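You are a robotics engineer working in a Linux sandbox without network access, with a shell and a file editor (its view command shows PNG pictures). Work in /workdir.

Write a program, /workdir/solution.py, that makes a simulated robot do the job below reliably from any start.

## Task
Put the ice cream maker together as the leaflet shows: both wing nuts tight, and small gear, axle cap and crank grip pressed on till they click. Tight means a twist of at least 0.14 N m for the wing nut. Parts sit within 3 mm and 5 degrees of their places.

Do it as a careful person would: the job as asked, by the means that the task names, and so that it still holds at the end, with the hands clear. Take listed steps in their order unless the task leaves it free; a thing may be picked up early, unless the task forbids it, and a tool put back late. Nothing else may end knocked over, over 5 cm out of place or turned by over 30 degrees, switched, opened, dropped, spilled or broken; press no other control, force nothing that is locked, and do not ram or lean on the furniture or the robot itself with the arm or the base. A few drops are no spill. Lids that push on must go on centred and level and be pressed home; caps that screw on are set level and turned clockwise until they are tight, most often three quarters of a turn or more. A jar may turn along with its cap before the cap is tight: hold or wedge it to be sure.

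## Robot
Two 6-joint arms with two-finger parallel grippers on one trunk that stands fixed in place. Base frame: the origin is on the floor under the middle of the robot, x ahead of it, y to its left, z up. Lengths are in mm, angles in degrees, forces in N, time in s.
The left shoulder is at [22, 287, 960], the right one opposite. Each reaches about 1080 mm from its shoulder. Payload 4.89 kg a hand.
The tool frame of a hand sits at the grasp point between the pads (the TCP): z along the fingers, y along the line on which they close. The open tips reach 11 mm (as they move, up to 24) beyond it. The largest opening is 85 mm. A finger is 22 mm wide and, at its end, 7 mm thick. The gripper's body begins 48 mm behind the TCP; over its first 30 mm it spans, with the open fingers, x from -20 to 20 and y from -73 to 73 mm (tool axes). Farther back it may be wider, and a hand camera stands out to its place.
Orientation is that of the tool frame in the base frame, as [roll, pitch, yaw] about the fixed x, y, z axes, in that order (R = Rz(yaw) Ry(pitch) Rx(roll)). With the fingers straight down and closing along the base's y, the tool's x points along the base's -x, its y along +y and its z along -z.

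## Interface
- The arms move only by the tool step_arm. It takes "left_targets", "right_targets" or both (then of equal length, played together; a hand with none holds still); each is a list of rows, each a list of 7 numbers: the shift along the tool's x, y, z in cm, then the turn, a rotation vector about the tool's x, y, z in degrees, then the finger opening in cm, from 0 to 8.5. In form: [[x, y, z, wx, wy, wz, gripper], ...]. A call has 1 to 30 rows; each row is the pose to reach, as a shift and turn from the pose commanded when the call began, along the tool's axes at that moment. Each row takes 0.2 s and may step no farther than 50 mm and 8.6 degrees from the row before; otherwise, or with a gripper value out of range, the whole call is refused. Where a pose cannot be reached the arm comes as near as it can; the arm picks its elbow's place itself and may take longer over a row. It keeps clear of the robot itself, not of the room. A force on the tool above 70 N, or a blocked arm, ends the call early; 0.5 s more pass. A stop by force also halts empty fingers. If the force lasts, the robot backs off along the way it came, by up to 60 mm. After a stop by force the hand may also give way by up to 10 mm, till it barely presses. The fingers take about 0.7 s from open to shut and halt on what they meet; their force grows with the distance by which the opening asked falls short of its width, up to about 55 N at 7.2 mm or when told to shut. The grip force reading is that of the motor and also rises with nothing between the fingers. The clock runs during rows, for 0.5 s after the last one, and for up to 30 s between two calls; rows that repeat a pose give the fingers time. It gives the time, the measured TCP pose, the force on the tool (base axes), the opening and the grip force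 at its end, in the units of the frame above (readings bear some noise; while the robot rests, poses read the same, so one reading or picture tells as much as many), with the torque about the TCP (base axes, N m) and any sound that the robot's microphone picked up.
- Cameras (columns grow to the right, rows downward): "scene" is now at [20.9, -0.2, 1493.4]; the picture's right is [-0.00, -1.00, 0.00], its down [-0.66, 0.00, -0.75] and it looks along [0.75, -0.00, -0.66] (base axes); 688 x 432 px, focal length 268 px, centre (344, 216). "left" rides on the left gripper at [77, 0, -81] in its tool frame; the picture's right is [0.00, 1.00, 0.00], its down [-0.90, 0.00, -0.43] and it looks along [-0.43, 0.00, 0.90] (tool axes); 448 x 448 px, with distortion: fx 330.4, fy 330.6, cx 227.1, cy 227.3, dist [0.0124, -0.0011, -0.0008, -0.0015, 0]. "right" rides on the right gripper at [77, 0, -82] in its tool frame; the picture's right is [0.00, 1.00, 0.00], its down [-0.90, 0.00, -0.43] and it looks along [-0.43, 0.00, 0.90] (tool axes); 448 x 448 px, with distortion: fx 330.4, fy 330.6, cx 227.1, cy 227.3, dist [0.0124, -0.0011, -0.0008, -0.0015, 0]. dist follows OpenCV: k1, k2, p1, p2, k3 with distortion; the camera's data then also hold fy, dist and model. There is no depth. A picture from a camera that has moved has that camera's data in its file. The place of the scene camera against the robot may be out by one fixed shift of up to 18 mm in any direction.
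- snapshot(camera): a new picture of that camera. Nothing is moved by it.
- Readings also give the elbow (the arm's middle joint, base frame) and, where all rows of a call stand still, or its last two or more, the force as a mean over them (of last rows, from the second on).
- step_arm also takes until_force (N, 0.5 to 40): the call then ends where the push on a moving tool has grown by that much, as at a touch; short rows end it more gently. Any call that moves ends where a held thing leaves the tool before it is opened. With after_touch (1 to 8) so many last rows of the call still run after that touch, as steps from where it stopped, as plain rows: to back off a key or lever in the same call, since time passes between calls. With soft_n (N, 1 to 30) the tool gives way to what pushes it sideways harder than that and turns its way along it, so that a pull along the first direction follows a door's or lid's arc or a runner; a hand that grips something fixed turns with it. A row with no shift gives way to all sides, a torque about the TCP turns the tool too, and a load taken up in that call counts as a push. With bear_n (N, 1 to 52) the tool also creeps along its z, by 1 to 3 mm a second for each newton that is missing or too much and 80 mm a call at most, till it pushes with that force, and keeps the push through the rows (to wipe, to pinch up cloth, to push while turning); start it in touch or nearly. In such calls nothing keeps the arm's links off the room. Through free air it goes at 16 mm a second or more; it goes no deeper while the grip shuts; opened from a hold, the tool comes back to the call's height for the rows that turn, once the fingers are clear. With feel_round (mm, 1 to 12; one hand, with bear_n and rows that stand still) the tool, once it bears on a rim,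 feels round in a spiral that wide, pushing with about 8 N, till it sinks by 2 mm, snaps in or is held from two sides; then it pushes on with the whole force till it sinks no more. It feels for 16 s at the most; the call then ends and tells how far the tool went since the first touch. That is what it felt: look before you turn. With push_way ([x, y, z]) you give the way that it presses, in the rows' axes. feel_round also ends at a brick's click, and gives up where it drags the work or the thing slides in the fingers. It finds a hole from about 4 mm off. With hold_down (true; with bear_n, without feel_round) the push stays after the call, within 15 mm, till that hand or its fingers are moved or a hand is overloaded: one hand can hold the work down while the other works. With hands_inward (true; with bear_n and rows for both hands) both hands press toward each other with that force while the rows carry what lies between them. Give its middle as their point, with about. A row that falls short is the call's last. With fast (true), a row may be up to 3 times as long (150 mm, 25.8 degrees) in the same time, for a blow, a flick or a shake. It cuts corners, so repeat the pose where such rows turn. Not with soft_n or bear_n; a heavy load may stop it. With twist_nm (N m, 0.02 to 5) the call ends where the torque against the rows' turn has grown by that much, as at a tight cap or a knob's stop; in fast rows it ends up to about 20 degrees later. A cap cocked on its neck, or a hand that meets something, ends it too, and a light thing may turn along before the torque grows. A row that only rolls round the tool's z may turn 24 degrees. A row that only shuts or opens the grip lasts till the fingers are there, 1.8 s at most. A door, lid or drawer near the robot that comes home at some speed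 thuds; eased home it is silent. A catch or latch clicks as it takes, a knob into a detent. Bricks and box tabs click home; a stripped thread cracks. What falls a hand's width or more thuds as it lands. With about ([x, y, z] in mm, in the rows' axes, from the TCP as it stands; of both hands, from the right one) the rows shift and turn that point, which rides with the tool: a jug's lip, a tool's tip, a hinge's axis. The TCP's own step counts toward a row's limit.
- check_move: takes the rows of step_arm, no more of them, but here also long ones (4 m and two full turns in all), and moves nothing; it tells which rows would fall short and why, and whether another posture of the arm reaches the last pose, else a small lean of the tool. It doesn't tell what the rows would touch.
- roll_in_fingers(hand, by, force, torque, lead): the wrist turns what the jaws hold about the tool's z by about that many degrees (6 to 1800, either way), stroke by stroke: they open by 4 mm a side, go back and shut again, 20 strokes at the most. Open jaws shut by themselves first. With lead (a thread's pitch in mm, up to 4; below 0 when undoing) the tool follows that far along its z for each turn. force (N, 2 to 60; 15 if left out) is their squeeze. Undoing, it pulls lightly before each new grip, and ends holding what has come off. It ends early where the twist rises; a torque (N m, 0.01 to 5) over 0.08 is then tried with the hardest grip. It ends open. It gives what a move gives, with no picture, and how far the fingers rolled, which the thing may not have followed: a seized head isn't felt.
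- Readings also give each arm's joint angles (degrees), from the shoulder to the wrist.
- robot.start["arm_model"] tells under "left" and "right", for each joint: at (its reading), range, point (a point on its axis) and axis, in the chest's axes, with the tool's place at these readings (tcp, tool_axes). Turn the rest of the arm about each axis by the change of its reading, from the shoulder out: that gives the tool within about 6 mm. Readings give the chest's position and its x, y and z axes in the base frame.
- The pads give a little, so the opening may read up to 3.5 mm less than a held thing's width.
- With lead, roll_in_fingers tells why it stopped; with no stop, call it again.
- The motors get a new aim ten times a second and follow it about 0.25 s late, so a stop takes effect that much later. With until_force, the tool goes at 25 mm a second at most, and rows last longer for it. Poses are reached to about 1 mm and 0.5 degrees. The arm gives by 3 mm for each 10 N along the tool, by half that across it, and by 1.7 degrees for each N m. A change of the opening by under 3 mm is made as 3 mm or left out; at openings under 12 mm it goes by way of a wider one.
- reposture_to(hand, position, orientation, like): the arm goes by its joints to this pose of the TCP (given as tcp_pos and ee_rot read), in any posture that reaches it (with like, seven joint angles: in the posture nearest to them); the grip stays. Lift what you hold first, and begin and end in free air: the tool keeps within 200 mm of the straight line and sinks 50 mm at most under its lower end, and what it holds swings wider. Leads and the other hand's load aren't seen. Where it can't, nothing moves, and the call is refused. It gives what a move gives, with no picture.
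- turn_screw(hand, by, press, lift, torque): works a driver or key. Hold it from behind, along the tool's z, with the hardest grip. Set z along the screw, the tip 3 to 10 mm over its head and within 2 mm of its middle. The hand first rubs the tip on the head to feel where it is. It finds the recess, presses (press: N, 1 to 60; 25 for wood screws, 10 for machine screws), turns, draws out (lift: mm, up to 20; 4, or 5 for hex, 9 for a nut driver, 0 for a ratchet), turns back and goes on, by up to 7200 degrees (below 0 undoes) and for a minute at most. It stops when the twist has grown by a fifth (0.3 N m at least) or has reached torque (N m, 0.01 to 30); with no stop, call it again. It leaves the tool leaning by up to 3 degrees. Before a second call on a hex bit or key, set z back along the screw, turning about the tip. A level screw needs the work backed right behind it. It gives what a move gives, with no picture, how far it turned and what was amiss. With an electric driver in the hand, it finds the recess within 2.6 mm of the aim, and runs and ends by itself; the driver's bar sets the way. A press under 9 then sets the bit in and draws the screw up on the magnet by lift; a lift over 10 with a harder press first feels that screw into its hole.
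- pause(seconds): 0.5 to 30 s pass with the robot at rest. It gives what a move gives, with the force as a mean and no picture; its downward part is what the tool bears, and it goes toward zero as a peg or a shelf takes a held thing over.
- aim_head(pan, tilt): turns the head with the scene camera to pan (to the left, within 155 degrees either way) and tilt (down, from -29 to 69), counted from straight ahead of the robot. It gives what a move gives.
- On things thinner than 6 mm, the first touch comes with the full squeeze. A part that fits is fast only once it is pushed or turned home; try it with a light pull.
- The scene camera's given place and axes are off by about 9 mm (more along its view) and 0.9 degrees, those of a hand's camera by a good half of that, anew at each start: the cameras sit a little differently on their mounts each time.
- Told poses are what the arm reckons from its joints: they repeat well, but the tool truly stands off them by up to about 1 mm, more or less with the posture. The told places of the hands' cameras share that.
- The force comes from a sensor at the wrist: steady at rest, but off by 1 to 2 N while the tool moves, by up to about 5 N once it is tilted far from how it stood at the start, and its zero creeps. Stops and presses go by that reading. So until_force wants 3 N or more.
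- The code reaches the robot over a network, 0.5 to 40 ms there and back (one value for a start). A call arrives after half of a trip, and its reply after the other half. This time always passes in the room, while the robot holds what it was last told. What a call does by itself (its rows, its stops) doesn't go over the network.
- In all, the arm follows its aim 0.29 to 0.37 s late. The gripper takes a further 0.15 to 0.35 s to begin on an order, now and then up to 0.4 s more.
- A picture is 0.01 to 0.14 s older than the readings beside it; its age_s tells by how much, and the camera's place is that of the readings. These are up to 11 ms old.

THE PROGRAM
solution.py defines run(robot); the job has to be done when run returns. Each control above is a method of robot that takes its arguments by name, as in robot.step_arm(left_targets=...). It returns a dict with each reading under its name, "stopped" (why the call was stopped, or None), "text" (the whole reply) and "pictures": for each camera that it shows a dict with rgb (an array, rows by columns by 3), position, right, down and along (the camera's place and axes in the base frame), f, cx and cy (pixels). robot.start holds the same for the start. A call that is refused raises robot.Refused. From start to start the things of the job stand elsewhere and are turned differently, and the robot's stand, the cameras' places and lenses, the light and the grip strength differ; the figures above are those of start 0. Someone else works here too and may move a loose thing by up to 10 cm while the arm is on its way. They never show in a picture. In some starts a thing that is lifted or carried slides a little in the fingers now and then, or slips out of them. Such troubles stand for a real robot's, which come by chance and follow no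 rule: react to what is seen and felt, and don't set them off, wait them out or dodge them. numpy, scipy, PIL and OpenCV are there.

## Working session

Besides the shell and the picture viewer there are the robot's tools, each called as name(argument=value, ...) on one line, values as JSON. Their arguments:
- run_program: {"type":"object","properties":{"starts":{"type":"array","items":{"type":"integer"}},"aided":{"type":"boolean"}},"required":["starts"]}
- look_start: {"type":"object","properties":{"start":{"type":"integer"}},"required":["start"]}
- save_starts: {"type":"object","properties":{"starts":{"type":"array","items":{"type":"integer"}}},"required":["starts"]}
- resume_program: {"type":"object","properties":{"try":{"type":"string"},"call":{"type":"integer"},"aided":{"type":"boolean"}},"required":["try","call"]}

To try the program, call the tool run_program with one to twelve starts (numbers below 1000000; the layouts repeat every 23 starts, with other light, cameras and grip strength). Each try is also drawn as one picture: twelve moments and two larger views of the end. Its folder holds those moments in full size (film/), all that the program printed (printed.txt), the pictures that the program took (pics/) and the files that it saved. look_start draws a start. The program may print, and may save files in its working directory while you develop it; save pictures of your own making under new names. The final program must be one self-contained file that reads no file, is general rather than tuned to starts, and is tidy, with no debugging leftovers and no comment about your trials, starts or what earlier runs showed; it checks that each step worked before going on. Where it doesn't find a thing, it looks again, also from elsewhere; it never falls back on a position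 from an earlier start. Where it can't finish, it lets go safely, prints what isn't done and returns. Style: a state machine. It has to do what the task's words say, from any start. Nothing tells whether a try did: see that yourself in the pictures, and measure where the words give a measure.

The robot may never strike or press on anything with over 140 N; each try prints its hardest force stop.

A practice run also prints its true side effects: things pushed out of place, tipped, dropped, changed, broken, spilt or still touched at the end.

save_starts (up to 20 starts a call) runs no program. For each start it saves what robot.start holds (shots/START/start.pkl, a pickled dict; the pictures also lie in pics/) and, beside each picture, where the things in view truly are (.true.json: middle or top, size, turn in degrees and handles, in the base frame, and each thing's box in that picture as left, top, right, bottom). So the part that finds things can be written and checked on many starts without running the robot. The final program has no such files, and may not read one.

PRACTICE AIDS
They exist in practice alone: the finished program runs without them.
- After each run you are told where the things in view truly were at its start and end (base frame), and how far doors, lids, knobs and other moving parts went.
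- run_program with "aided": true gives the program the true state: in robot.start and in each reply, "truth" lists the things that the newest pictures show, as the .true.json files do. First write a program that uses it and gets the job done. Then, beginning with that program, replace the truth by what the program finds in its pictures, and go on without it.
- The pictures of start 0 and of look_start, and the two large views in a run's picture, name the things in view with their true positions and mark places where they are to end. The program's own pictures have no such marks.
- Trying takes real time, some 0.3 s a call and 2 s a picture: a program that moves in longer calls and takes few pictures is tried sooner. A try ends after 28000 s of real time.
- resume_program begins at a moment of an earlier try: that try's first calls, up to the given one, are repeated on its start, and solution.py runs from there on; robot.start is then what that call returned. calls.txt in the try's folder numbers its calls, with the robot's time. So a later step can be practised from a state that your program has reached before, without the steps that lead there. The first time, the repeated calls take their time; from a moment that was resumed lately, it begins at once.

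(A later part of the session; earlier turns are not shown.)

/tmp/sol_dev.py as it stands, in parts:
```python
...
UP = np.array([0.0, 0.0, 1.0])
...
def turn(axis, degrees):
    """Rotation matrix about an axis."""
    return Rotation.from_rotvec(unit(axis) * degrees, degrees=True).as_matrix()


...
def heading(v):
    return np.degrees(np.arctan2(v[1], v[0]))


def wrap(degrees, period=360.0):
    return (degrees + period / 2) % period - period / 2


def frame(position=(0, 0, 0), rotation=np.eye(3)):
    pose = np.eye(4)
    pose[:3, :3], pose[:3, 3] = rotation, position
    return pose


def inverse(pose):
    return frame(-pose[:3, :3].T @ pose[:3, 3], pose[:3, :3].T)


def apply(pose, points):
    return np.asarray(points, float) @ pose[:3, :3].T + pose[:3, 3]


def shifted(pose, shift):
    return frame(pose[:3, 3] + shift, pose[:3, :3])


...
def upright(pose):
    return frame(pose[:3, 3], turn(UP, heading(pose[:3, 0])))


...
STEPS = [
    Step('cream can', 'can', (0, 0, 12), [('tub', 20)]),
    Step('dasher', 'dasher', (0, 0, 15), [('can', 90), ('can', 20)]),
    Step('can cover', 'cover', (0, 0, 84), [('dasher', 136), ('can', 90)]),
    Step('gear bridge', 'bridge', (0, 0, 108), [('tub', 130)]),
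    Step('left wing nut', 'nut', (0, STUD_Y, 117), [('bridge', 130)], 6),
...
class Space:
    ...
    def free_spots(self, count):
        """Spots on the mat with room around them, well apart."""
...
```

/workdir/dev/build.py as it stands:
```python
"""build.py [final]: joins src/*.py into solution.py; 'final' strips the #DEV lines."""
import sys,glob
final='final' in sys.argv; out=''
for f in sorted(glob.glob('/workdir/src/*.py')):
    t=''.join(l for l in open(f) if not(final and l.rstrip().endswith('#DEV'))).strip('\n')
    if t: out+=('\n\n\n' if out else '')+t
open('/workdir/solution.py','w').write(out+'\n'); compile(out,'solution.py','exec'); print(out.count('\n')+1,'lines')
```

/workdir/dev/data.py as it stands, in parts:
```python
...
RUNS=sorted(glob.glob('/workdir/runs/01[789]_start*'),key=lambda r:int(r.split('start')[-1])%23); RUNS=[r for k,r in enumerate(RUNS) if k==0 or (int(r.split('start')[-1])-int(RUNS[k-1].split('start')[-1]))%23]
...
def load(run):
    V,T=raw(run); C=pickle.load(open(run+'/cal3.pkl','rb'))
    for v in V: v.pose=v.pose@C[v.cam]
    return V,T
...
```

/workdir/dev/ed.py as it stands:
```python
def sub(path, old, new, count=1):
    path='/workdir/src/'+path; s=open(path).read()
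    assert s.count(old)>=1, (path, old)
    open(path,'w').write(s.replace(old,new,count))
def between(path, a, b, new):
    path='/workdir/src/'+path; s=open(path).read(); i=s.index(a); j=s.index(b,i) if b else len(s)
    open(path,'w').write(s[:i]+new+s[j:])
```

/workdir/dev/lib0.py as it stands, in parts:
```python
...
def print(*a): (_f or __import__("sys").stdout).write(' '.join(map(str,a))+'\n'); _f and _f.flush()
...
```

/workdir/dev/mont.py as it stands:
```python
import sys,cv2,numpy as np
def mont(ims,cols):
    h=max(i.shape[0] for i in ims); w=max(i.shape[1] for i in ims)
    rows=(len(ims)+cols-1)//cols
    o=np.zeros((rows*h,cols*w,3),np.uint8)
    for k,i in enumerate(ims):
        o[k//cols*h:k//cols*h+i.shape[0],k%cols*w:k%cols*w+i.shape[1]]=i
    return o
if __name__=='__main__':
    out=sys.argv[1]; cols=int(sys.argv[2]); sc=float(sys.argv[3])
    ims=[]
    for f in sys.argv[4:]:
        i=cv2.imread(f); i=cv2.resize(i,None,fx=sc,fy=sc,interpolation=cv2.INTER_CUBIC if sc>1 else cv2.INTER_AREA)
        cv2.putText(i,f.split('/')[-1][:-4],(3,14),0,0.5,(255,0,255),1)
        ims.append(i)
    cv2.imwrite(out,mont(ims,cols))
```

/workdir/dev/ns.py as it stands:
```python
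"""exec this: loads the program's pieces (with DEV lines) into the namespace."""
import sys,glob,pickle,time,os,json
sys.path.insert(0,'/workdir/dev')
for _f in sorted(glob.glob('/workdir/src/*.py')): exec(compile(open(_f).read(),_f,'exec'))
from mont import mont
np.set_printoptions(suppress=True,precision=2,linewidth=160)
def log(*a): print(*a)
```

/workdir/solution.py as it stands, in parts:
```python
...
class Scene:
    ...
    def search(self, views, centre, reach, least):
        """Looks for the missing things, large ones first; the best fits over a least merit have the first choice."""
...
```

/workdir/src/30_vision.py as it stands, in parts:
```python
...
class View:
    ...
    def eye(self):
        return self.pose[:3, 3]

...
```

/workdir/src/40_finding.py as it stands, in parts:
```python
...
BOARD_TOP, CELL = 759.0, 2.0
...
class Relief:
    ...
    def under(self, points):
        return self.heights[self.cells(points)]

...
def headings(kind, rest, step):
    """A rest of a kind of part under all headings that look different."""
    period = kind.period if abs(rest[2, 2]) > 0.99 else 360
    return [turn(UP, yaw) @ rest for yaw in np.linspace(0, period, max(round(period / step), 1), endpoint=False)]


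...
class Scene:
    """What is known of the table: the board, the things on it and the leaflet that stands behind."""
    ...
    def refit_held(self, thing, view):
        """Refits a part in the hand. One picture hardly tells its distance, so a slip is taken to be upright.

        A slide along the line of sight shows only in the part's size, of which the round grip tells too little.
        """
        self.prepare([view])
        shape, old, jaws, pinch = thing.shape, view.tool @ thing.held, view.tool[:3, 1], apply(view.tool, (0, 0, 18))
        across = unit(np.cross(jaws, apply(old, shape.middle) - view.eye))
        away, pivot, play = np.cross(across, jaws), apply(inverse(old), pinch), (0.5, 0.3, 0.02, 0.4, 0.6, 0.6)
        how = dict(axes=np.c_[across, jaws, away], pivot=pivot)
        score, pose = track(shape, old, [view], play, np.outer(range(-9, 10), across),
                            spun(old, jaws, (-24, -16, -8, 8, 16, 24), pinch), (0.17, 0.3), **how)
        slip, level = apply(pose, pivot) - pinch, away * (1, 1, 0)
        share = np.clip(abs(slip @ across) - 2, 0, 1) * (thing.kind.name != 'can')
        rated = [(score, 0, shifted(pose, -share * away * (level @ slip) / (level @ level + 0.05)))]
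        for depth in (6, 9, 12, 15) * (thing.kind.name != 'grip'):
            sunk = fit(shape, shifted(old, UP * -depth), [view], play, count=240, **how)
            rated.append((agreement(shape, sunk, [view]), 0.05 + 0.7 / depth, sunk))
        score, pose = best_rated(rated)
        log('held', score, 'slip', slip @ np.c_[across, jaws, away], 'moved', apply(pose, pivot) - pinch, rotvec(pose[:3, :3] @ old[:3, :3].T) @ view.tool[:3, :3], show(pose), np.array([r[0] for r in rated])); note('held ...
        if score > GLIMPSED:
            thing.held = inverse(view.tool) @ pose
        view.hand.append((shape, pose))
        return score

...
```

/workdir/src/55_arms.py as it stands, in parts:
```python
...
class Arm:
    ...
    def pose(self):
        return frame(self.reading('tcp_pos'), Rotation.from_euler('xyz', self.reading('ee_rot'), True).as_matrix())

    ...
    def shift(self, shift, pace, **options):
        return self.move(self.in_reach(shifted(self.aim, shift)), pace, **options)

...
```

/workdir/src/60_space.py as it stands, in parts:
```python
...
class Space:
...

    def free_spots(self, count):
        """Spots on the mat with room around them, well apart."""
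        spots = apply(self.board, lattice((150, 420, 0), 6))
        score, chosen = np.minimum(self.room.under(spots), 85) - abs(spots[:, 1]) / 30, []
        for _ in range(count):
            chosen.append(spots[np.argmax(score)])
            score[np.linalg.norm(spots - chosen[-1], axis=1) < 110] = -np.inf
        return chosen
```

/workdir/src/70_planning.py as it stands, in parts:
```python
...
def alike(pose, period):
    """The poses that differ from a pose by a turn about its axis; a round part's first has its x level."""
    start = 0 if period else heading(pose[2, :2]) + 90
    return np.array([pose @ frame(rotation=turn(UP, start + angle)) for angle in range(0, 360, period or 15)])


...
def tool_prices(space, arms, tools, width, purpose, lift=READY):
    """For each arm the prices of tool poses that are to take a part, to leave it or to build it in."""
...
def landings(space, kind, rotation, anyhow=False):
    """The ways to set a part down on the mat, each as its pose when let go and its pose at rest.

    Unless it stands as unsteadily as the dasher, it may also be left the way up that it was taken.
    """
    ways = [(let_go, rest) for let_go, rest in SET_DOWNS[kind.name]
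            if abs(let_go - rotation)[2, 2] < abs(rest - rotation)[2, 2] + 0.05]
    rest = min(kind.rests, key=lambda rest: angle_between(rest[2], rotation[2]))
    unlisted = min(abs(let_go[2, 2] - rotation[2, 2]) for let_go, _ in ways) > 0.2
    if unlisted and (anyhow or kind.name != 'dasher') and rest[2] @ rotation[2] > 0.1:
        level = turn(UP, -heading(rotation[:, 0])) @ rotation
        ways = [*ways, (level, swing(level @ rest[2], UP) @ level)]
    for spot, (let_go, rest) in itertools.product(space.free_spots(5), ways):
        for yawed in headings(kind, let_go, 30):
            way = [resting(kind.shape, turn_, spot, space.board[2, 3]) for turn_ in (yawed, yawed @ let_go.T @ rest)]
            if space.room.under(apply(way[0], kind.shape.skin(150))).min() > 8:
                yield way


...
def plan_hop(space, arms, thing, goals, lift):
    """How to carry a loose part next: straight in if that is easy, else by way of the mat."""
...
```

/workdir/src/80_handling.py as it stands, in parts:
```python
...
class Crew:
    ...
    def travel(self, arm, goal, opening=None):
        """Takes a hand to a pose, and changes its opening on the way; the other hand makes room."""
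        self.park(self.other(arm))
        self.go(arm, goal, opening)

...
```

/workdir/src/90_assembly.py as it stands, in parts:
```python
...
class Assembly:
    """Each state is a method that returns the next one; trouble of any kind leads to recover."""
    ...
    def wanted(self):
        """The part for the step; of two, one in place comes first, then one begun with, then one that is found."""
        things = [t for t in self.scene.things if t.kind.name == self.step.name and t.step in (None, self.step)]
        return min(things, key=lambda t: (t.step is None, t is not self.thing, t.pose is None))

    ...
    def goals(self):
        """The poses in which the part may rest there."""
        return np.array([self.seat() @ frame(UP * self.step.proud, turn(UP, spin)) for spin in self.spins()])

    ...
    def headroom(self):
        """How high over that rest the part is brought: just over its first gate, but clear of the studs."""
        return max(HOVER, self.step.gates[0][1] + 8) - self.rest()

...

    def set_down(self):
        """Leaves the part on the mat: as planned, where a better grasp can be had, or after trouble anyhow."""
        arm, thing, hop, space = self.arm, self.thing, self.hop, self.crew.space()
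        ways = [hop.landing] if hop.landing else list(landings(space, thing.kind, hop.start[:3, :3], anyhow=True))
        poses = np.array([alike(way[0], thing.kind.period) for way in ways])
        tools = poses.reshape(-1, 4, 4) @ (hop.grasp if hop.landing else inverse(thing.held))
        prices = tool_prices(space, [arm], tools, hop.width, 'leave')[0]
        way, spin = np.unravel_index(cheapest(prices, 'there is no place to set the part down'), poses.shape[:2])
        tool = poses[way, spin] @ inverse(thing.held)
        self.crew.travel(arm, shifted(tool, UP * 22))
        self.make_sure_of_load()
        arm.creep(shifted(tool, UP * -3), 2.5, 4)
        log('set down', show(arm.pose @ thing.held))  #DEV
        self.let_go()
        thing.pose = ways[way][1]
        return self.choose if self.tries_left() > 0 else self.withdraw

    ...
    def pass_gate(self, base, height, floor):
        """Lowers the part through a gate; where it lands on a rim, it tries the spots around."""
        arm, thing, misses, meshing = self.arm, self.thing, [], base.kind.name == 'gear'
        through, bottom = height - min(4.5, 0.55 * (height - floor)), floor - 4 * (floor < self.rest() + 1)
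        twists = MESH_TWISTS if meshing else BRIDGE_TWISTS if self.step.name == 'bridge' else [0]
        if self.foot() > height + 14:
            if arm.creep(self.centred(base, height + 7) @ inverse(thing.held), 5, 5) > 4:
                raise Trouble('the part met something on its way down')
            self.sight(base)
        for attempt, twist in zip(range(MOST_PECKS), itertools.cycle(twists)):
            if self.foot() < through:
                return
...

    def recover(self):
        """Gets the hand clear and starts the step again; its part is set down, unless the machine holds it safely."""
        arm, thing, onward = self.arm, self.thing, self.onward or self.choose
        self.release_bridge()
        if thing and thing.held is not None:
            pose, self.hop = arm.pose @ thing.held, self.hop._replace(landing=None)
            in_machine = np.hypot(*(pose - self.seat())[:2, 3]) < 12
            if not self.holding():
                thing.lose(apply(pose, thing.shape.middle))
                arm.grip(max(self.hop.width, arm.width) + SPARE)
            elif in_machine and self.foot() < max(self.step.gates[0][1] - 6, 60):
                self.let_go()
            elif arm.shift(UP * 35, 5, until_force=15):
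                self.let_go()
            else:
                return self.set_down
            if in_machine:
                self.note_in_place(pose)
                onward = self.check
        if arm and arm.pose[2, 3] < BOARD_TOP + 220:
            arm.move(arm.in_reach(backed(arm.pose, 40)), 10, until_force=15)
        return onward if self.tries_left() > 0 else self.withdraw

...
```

```bash
cd /workdir && python3 - <<'E'
exec(open('dev/ed.py').read())
A='90_assembly.py'
between(A,'    def set_down(self):','        self.crew.travel(arm, shifted(tool, UP * 22))','''    def spare_landings(self, space):
        """Where the part may be left after trouble; last comes its old place, unless that holds it upright."""
        start = self.hop.start
        lay_free = apply(start, self.thing.shape.vertices)[:, 2].max() < BOARD_TOP + 85
        return [*landings(space, self.thing.kind, start[:3, :3], anyhow=True), *[(start, start)] * int(lay_free)]

    def set_down(self):
        """Leaves the part on the mat, where a better grasp can be had; with no room there it is built in as it is."""
        arm, thing, hop, space = self.arm, self.thing, self.hop, self.crew.space()
        ways = [hop.landing] if hop.landing else self.spare_landings(space)
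        poses = np.reshape([alike(way[0], thing.kind.period) for way in ways], (-1, 4, 4))
        grasp = hop.grasp if hop.landing else inverse(thing.held)
        prices = tool_prices(space, [arm], poses @ grasp, hop.width, 'leave')[0]
        if not np.isfinite(prices).any():
            return self.line_up
        best = np.argmin(prices + 3 * (np.linalg.norm((poses - hop.start)[:, :3, 3], axis=1) < 1))
        tool = poses[best] @ inverse(thing.held)
''')
sub(A,"        thing.pose = ways[way][1]\n","        thing.pose = ways[best * len(ways) // len(poses)][1]\n")
sub(A,"            elif arm.shift(UP * 35, 5, until_force=15):\n","            elif self.among_things() and arm.shift(UP * 35, 5, until_force=15):\n")
sub(A,"        if arm and arm.pose[2, 3] < BOARD_TOP + 220:\n","        if self.among_things():\n")
sub(A,"    def recover(self):","""    def among_things(self):
        return self.arm is not None and self.arm.pose[2, 3] < BOARD_TOP + 230

    def recover(self):""")
sub(A,"height - min(4.5, 0.55 * (height - floor))","height - min(7.5, 0.52 * (height - floor))")
F='40_finding.py'
sub(F,'''        for depth in (6, 9, 12, 15) * (thing.kind.name != 'grip'):
''','''        overlap = (apply(old, shape.vertices)[:, 2].max() - pinch[2] + 5) * (thing.kind.name != 'grip')
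        for depth in np.arange(6, min(overlap, 16), 3):
''')
sub(F,"0.05 + 0.7 / depth","0.12 + depth / 200")
E
python3 - <<'E'
exec(open('/workdir/dev/ns.py').read()); exec(open('/workdir/dev/data.py').read())
# empty tool list, and room for each part on each layout after trouble
st=pickle.load(open('/workdir/shots/0/start.pkl','rb'))
class R: start=st
import collections; bad=collections.Counter()
for i in range(0,23,2):
    job=Assembly(R); board,poses=pickle.load(open(RUNS[i]+'/scene.pkl','rb')); job.scene=job.crew.scene=Scene(board)
    for t,p in zip(job.scene.things,poses): t.pose=p
    job.scene.tub.pose=frame(poses[0][:3,3],turn(UP,wrap(heading(poses[0][:3,0]),180)))
    if i==0: print(tool_prices(job.crew.space(),job.crew.arms[:1],np.reshape([],(-1,4,4))@np.eye(4),10,'leave'))
    for step in STEPS:
        job.step=step; t=job.thing=job.wanted()
        if t.pose is None: continue
        hop=job.hop=plan_hop(job.crew.space(t),job.crew.arms,t,job.goals(),job.headroom()+15)
        t.pose=None; sp=job.crew.space(); ways=job.spare_landings(sp)
        P=np.reshape([alike(w[0],t.kind.period) for w in ways],(-1,4,4)); pr=tool_prices(sp,[hop.arm],P@hop.grasp,hop.width,'leave')[0]
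        old=np.linalg.norm((P-hop.start)[:,:3,3],axis=1)<1
        bad[step.name,'none' if not np.isfinite(pr).any() else 'old' if old[np.argmin(pr+3*old)] else 'ok']+=1
        t.pose=job.goals()[0]; t.step=step
print(sorted(bad.items()))
E
```

```text
[]
[(('bridge', 'ok'), 5), (('bridge', 'old'), 7), (('bush', 'ok'), 12), (('can', 'ok'), 12), (('cap', 'ok'), 12), (('cover', 'ok'), 12), (('dasher', 'ok'), 12), (('gear', 'ok'), 12), (('grip', 'ok'), 12), (('nut', 'ok'), 24), (('spacer', 'ok'), 12), (('wheel', 'ok'), 12)]
```

```bash
cd /workdir && python3 - <<'E'
exec(open('/workdir/dev/ns.py').read()); exec(open('/workdir/dev/data.py').read())
st=pickle.load(open('/workdir/shots/0/start.pkl','rb'))
class R: start=st
for i in range(0,23,2):
    job=Assembly(R); board,poses=pickle.load(open(RUNS[i]+'/scene.pkl','rb')); job.scene=job.crew.scene=Scene(board)
    for t,p in zip(job.scene.things,poses): t.pose=p
    job.scene.tub.pose=frame(poses[0][:3,3],turn(UP,wrap(heading(poses[0][:3,0]),180)))
    for step in STEPS[:4]:
        job.step=step; t=job.thing=job.wanted()
        if step.name=='bridge':
            hop=job.hop=plan_hop(job.crew.space(t),job.crew.arms,t,job.goals(),job.headroom()+15)
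            t.pose=None; sp=job.crew.space(); ways=list(landings(sp,t.kind,np.eye(3)))
            P=np.reshape([w[0] for w in ways],(-1,4,4)); pr=tool_prices(sp,job.crew.arms,P@hop.grasp,hop.width,'leave')
            print(i,hop.arm.name,len(ways),np.isfinite(pr).sum(1),[(tuple((s-board[:3,3])[:2].round().astype(int).tolist()),int(sp.room.under(s))) for s in sp.free_spots(5)])
        t.pose=job.goals()[0]; t.step=step
E
```

```text
0 right 8 [7 0] [((30, 168), 86), ((66, 276), 84), ((-84, 60), 67), ((-84, -54), 63), ((78, -348), 71)]
2 right 4 [2 0] [((66, 168), 86), ((66, 282), 84), ((-84, 66), 66), ((-84, -66), 68), ((-78, 342), 68)]
4 right 4 [4 0] [((66, 168), 86), ((66, 282), 86), ((-84, -66), 68), ((-72, 348), 73), ((-24, -282), 62)]
6 right 0 [0 0] [((66, 168), 86), ((-84, -48), 63), ((-84, 66), 66), ((67, 348), 70), ((83, -342), 66)]
8 right 6 [3 0] [((-66, -174), 85), ((72, 180), 79), ((-84, 60), 66), ((-72, 348), 73), ((96, -132), 53)]
10 right 2 [2 1] [((66, 168), 86), ((-31, -240), 73), ((-84, 60), 65), ((96, -132), 53), ((-89, 264), 58)]
12 right 8 [5 1] [((67, 168), 86), ((67, 282), 86), ((-84, 60), 66), ((-31, -216), 70), ((77, -348), 70)]
14 right 9 [6 3] [((-60, -126), 88), ((30, 168), 86), ((59, 276), 86), ((79, -348), 71), ((-90, -18), 60)]
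16 right 5 [4 0] [((60, 186), 85), ((-84, 60), 67), ((-84, -54), 65), ((-66, 348), 70), ((78, -348), 69)]
18 right 12 [5 5] [((-42, -240), 85), ((66, 168), 86), ((66, 282), 86), ((78, -348), 71), ((-84, 54), 65)]
20 right 5 [1 4] [((24, 162), 77), ((42, 336), 81), ((-84, 60), 66), ((-84, -60), 67), ((-30, -300), 71)]
22 right 7 [2 0] [((66, 168), 86), ((66, 282), 86), ((78, -348), 71), ((-84, 60), 66), ((96, -138), 53)]
```

```bash
cd /workdir && python3 - <<'E'
exec(open('dev/ed.py').read())
P='70_planning.py'
sub(P,'''    for spot, (let_go, rest) in itertools.product(space.free_spots(5), ways):
        for yawed in headings(kind, let_go, 30):
''','''    count, apart, step = (24, 45, 15) if kind.name == 'bridge' else (5, 110, 30)
    for spot, (let_go, rest) in itertools.product(space.free_spots(count, apart), ways):
        for yawed in headings(kind, let_go, step):
''')
S='60_space.py'
sub(S,'''    def free_spots(self, count):
        """Spots on the mat with room around them, well apart."""''','''    def free_spots(self, count, apart):
        """Spots on the mat with room around them, some way apart."""''')
sub(S,"axis=1) < 110] = -np.inf","axis=1) < apart] = -np.inf")
E
python3 - <<'E'
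exec(open('/workdir/dev/ns.py').read()); exec(open('/workdir/dev/data.py').read())
st=pickle.load(open('/workdir/shots/0/start.pkl','rb'))
class R: start=st
for i in range(0,23,2):
    job=Assembly(R); board,poses=pickle.load(open(RUNS[i]+'/scene.pkl','rb')); job.scene=job.crew.scene=Scene(board)
    for t,p in zip(job.scene.things,poses): t.pose=p
    job.scene.tub.pose=frame(poses[0][:3,3],turn(UP,wrap(heading(poses[0][:3,0]),180)))
    for step in STEPS[:4]:
        job.step=step; t=job.thing=job.wanted()
        if step.name=='bridge':
            hop=job.hop=plan_hop(job.crew.space(t),job.crew.arms,t,job.goals(),job.headroom()+15)
            t.pose=None; sp=job.crew.space(); t0=time.time(); ways=list(landings(sp,t.kind,np.eye(3)))
            P=np.reshape([w[0] for w in ways],(-1,4,4)); pr=tool_prices(sp,job.crew.arms,P@hop.grasp,hop.width,'leave')
            print(i,hop.arm.name,len(ways),np.isfinite(pr).sum(1),round(time.time()-t0,1),end=' | ')
        t.pose=job.goals()[0]; t.step=step
E
sed -n 1,40p dev/t_drop.py | cut -c1-220
```

```text
0 right 48 [42  2] 0.2 | 2 right 64 [29  8] 0.2 | 4 right 60 [48  6] 0.2 | 6 right 26 [12  3] 0.2 | 8 right 41 [14 19] 0.2 | 10 right 36 [24  7] 0.2 | 12 right 62 [33  2] 0.2 | 14 right 70 [51 24] 0.2 | 16 right 23 [16  2] 0.2 | 18 right 86 [49 21] 0.2 | 20 right 26 [12 16] 0.2 | 22 right 63 [38  4] 0.2 | """t_drop.py SEED N: plans for parts dropped at random places."""
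exec(open('/workdir/dev/ns.py').read()); exec(open('/workdir/dev/data.py').read())
cv2.setNumThreads(1)
class R: start=pickle.load(open('/workdir/shots/0/start.pkl','rb'))
L=Link(R); arms=[Arm(L,h) for h in('left','right')]
def case(seed):
    rng=np.random.default_rng(seed); i,k=int(rng.integers(23)),seed%12
    board,poses=pickle.load(open(RUNS[i]+'/scene.pkl','rb')); scene=Scene(board)
    for t,p in zip(scene.things,poses): t.pose=p
    if scene.tub.pose[0,0]<0: scene.tub.pose=scene.tub.pose@frame(rotation=turn(UP,180))
    for st in STEPS[:k+1]:
        th=[t for t in scene.things if t.kind.name==st.name and not t.step][0]
        if st is not STEPS[k]: th.pose=scene.tub.pose@frame(st.seat); th.step=st
    rel=scene.relief(th); p0=th.middle; th.lose(p0)
    for _ in range(500):
        spot=p0+rng.uniform(0,.8)*(scene.tub.pose[:3,3]-p0)+rng.normal(0,45,3); rests=th.kind.rests
        rot=turn(UP,rng.uniform(0,360))@rests[rng.integers(len(rests))]; pose=resting(th.shape,rot,spot,0)
        h=rel.under(apply(pose,th.skin))
        if np.ptp(h)<1 and h.max()<761 and -180<spot[0]-board[0,3]<205 and abs(spot[1]-board[1,3])<480: break
    th.pose=shifted(pose,UP*h.max()); seat=scene.tub.pose@frame(st.seat)@frame(UP*st.proud)
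    goals=alike(seat,0 if st.name=='nut' else th.kind.period); lift=max(HOVER,st.gates[0][1]+8)-st.seat[2]-st.proud+15
    return i,st,th,scene,goals,lift
if __name__=='__main__':
  for seed in range(int(sys.argv[1]),int(sys.argv[1])+int(sys.argv[2])):
    i,st,th,scene,goals,lift=case(seed); t0=time.time(); hop=plan_hop(Space(scene.relief(th),scene.board,scene.leaflet),arms,th,goals,lift)
    print(seed,i,st.name,'price %.1f'%hop.price,'w',hop.width,'abs',th.middle.round(),'rel',(th.middle-scene.tub.pose[:3,3])[:2].round(),'tilt %.0f'%tilt_of(th.pose),'%.0fs'%(time.time()-t0),flush=True)
```

```bash
cd /workdir && for s in 3 15 27 39 51 63 75 87 99 111; do python3 dev/t_drop.py $s 1; done 2>&1 | cut -c1-140; python3 dev/build.py; python3 dev/dry.py 3 | grep -v "^The\|^Setback"
```

```text
3 18 bridge price 1.6 w 9.4 abs [ 879. -231.  778.] rel [  38. -331.] tilt 0 0s
15 21 bridge price 1.2 w 9.4 abs [ 862. -219.  806.] rel [ -28. -219.] tilt 42 0s
27 0 bridge price 10.1 w 26.5 abs [ 805. -329.  766.] rel [ -36. -279.] tilt 160 7s
39 22 bridge price 10.5 w 26.0 abs [ 786. -260.  766.] rel [ -55. -360.] tilt 160 31s
51 8 bridge price 9.5 w 26.0 abs [900. -67. 806.] rel [  10. -117.] tilt 42 15s
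63 10 bridge price 1.1 w 9.4 abs [816. -41. 778.] rel [ -23. -142.] tilt 0 0s
75 15 bridge price 1.6 w 9.4 abs [834. -37. 806.] rel [ -57. -137.] tilt 42 0s
87 14 bridge price 1.7 w 9.4 abs [757.   6. 778.] rel [-83. -94.] tilt 0 0s
99 22 bridge price 16.3 w 26.5 abs [ 797. -235.  766.] rel [ -44. -334.] tilt 160 32s
111 10 bridge price 1.7 w 9.4 abs [ 808. -114.  805.] rel [ -31. -215.] tilt 42 0s
2150 lines
3 time 822.8 calls 438 cpu 38 hops 14 []
```

```bash
cd /workdir && python3 dev/build.py final && cat > dev/lint.py <<'E'
import ast,re,collections,builtins,symtable
src=open('/workdir/solution.py').read(); tree=ast.parse(src)
for i,l in enumerate(src.splitlines(),1):
    if len(l)>120 or re.search(r'DEV|\blog\(|\bnote\(|truth|open\(',l) and 'np.log' not in l: print(i,len(l),l[:100])
words=collections.Counter(re.findall(r'[A-Za-z_]\w*',src))
for n in ast.walk(tree):
    if isinstance(n,(ast.FunctionDef,ast.ClassDef)) and words[n.name]<2 and not n.name.startswith('__'): print('unused def',n.name)
    if isinstance(n,ast.FunctionDef):
        names=collections.Counter((x.id,type(x.ctx).__name__) for x in ast.walk(n) if isinstance(x,ast.Name))
        for (k,c) in names:
            if c=='Store' and not names[k,'Load'] and k!='_': print('unused local',n.name,k)
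top=symtable.symtable(src,'s','exec'); known={s.get_name() for s in top.get_symbols() if s.is_assigned() or s.is_imported() or s.is_namespace()}
for k in known:
    if words[k]<2: print('unused global',k)
def walk(t):
    for s in t.get_symbols():
        if s.is_global() and s.is_referenced() and s.get_name() not in known and not hasattr(builtins,s.get_name()): print('undefined',t.get_name(),s.get_name())
    for c in t.get_children(): walk(c)
walk(top)
E
python3 dev/lint.py; cp solution.py dev/keep/final_050.py; rm -rf dev/keep/src_050; cp -r src dev/keep/src_050
```

```text
2099 lines
```

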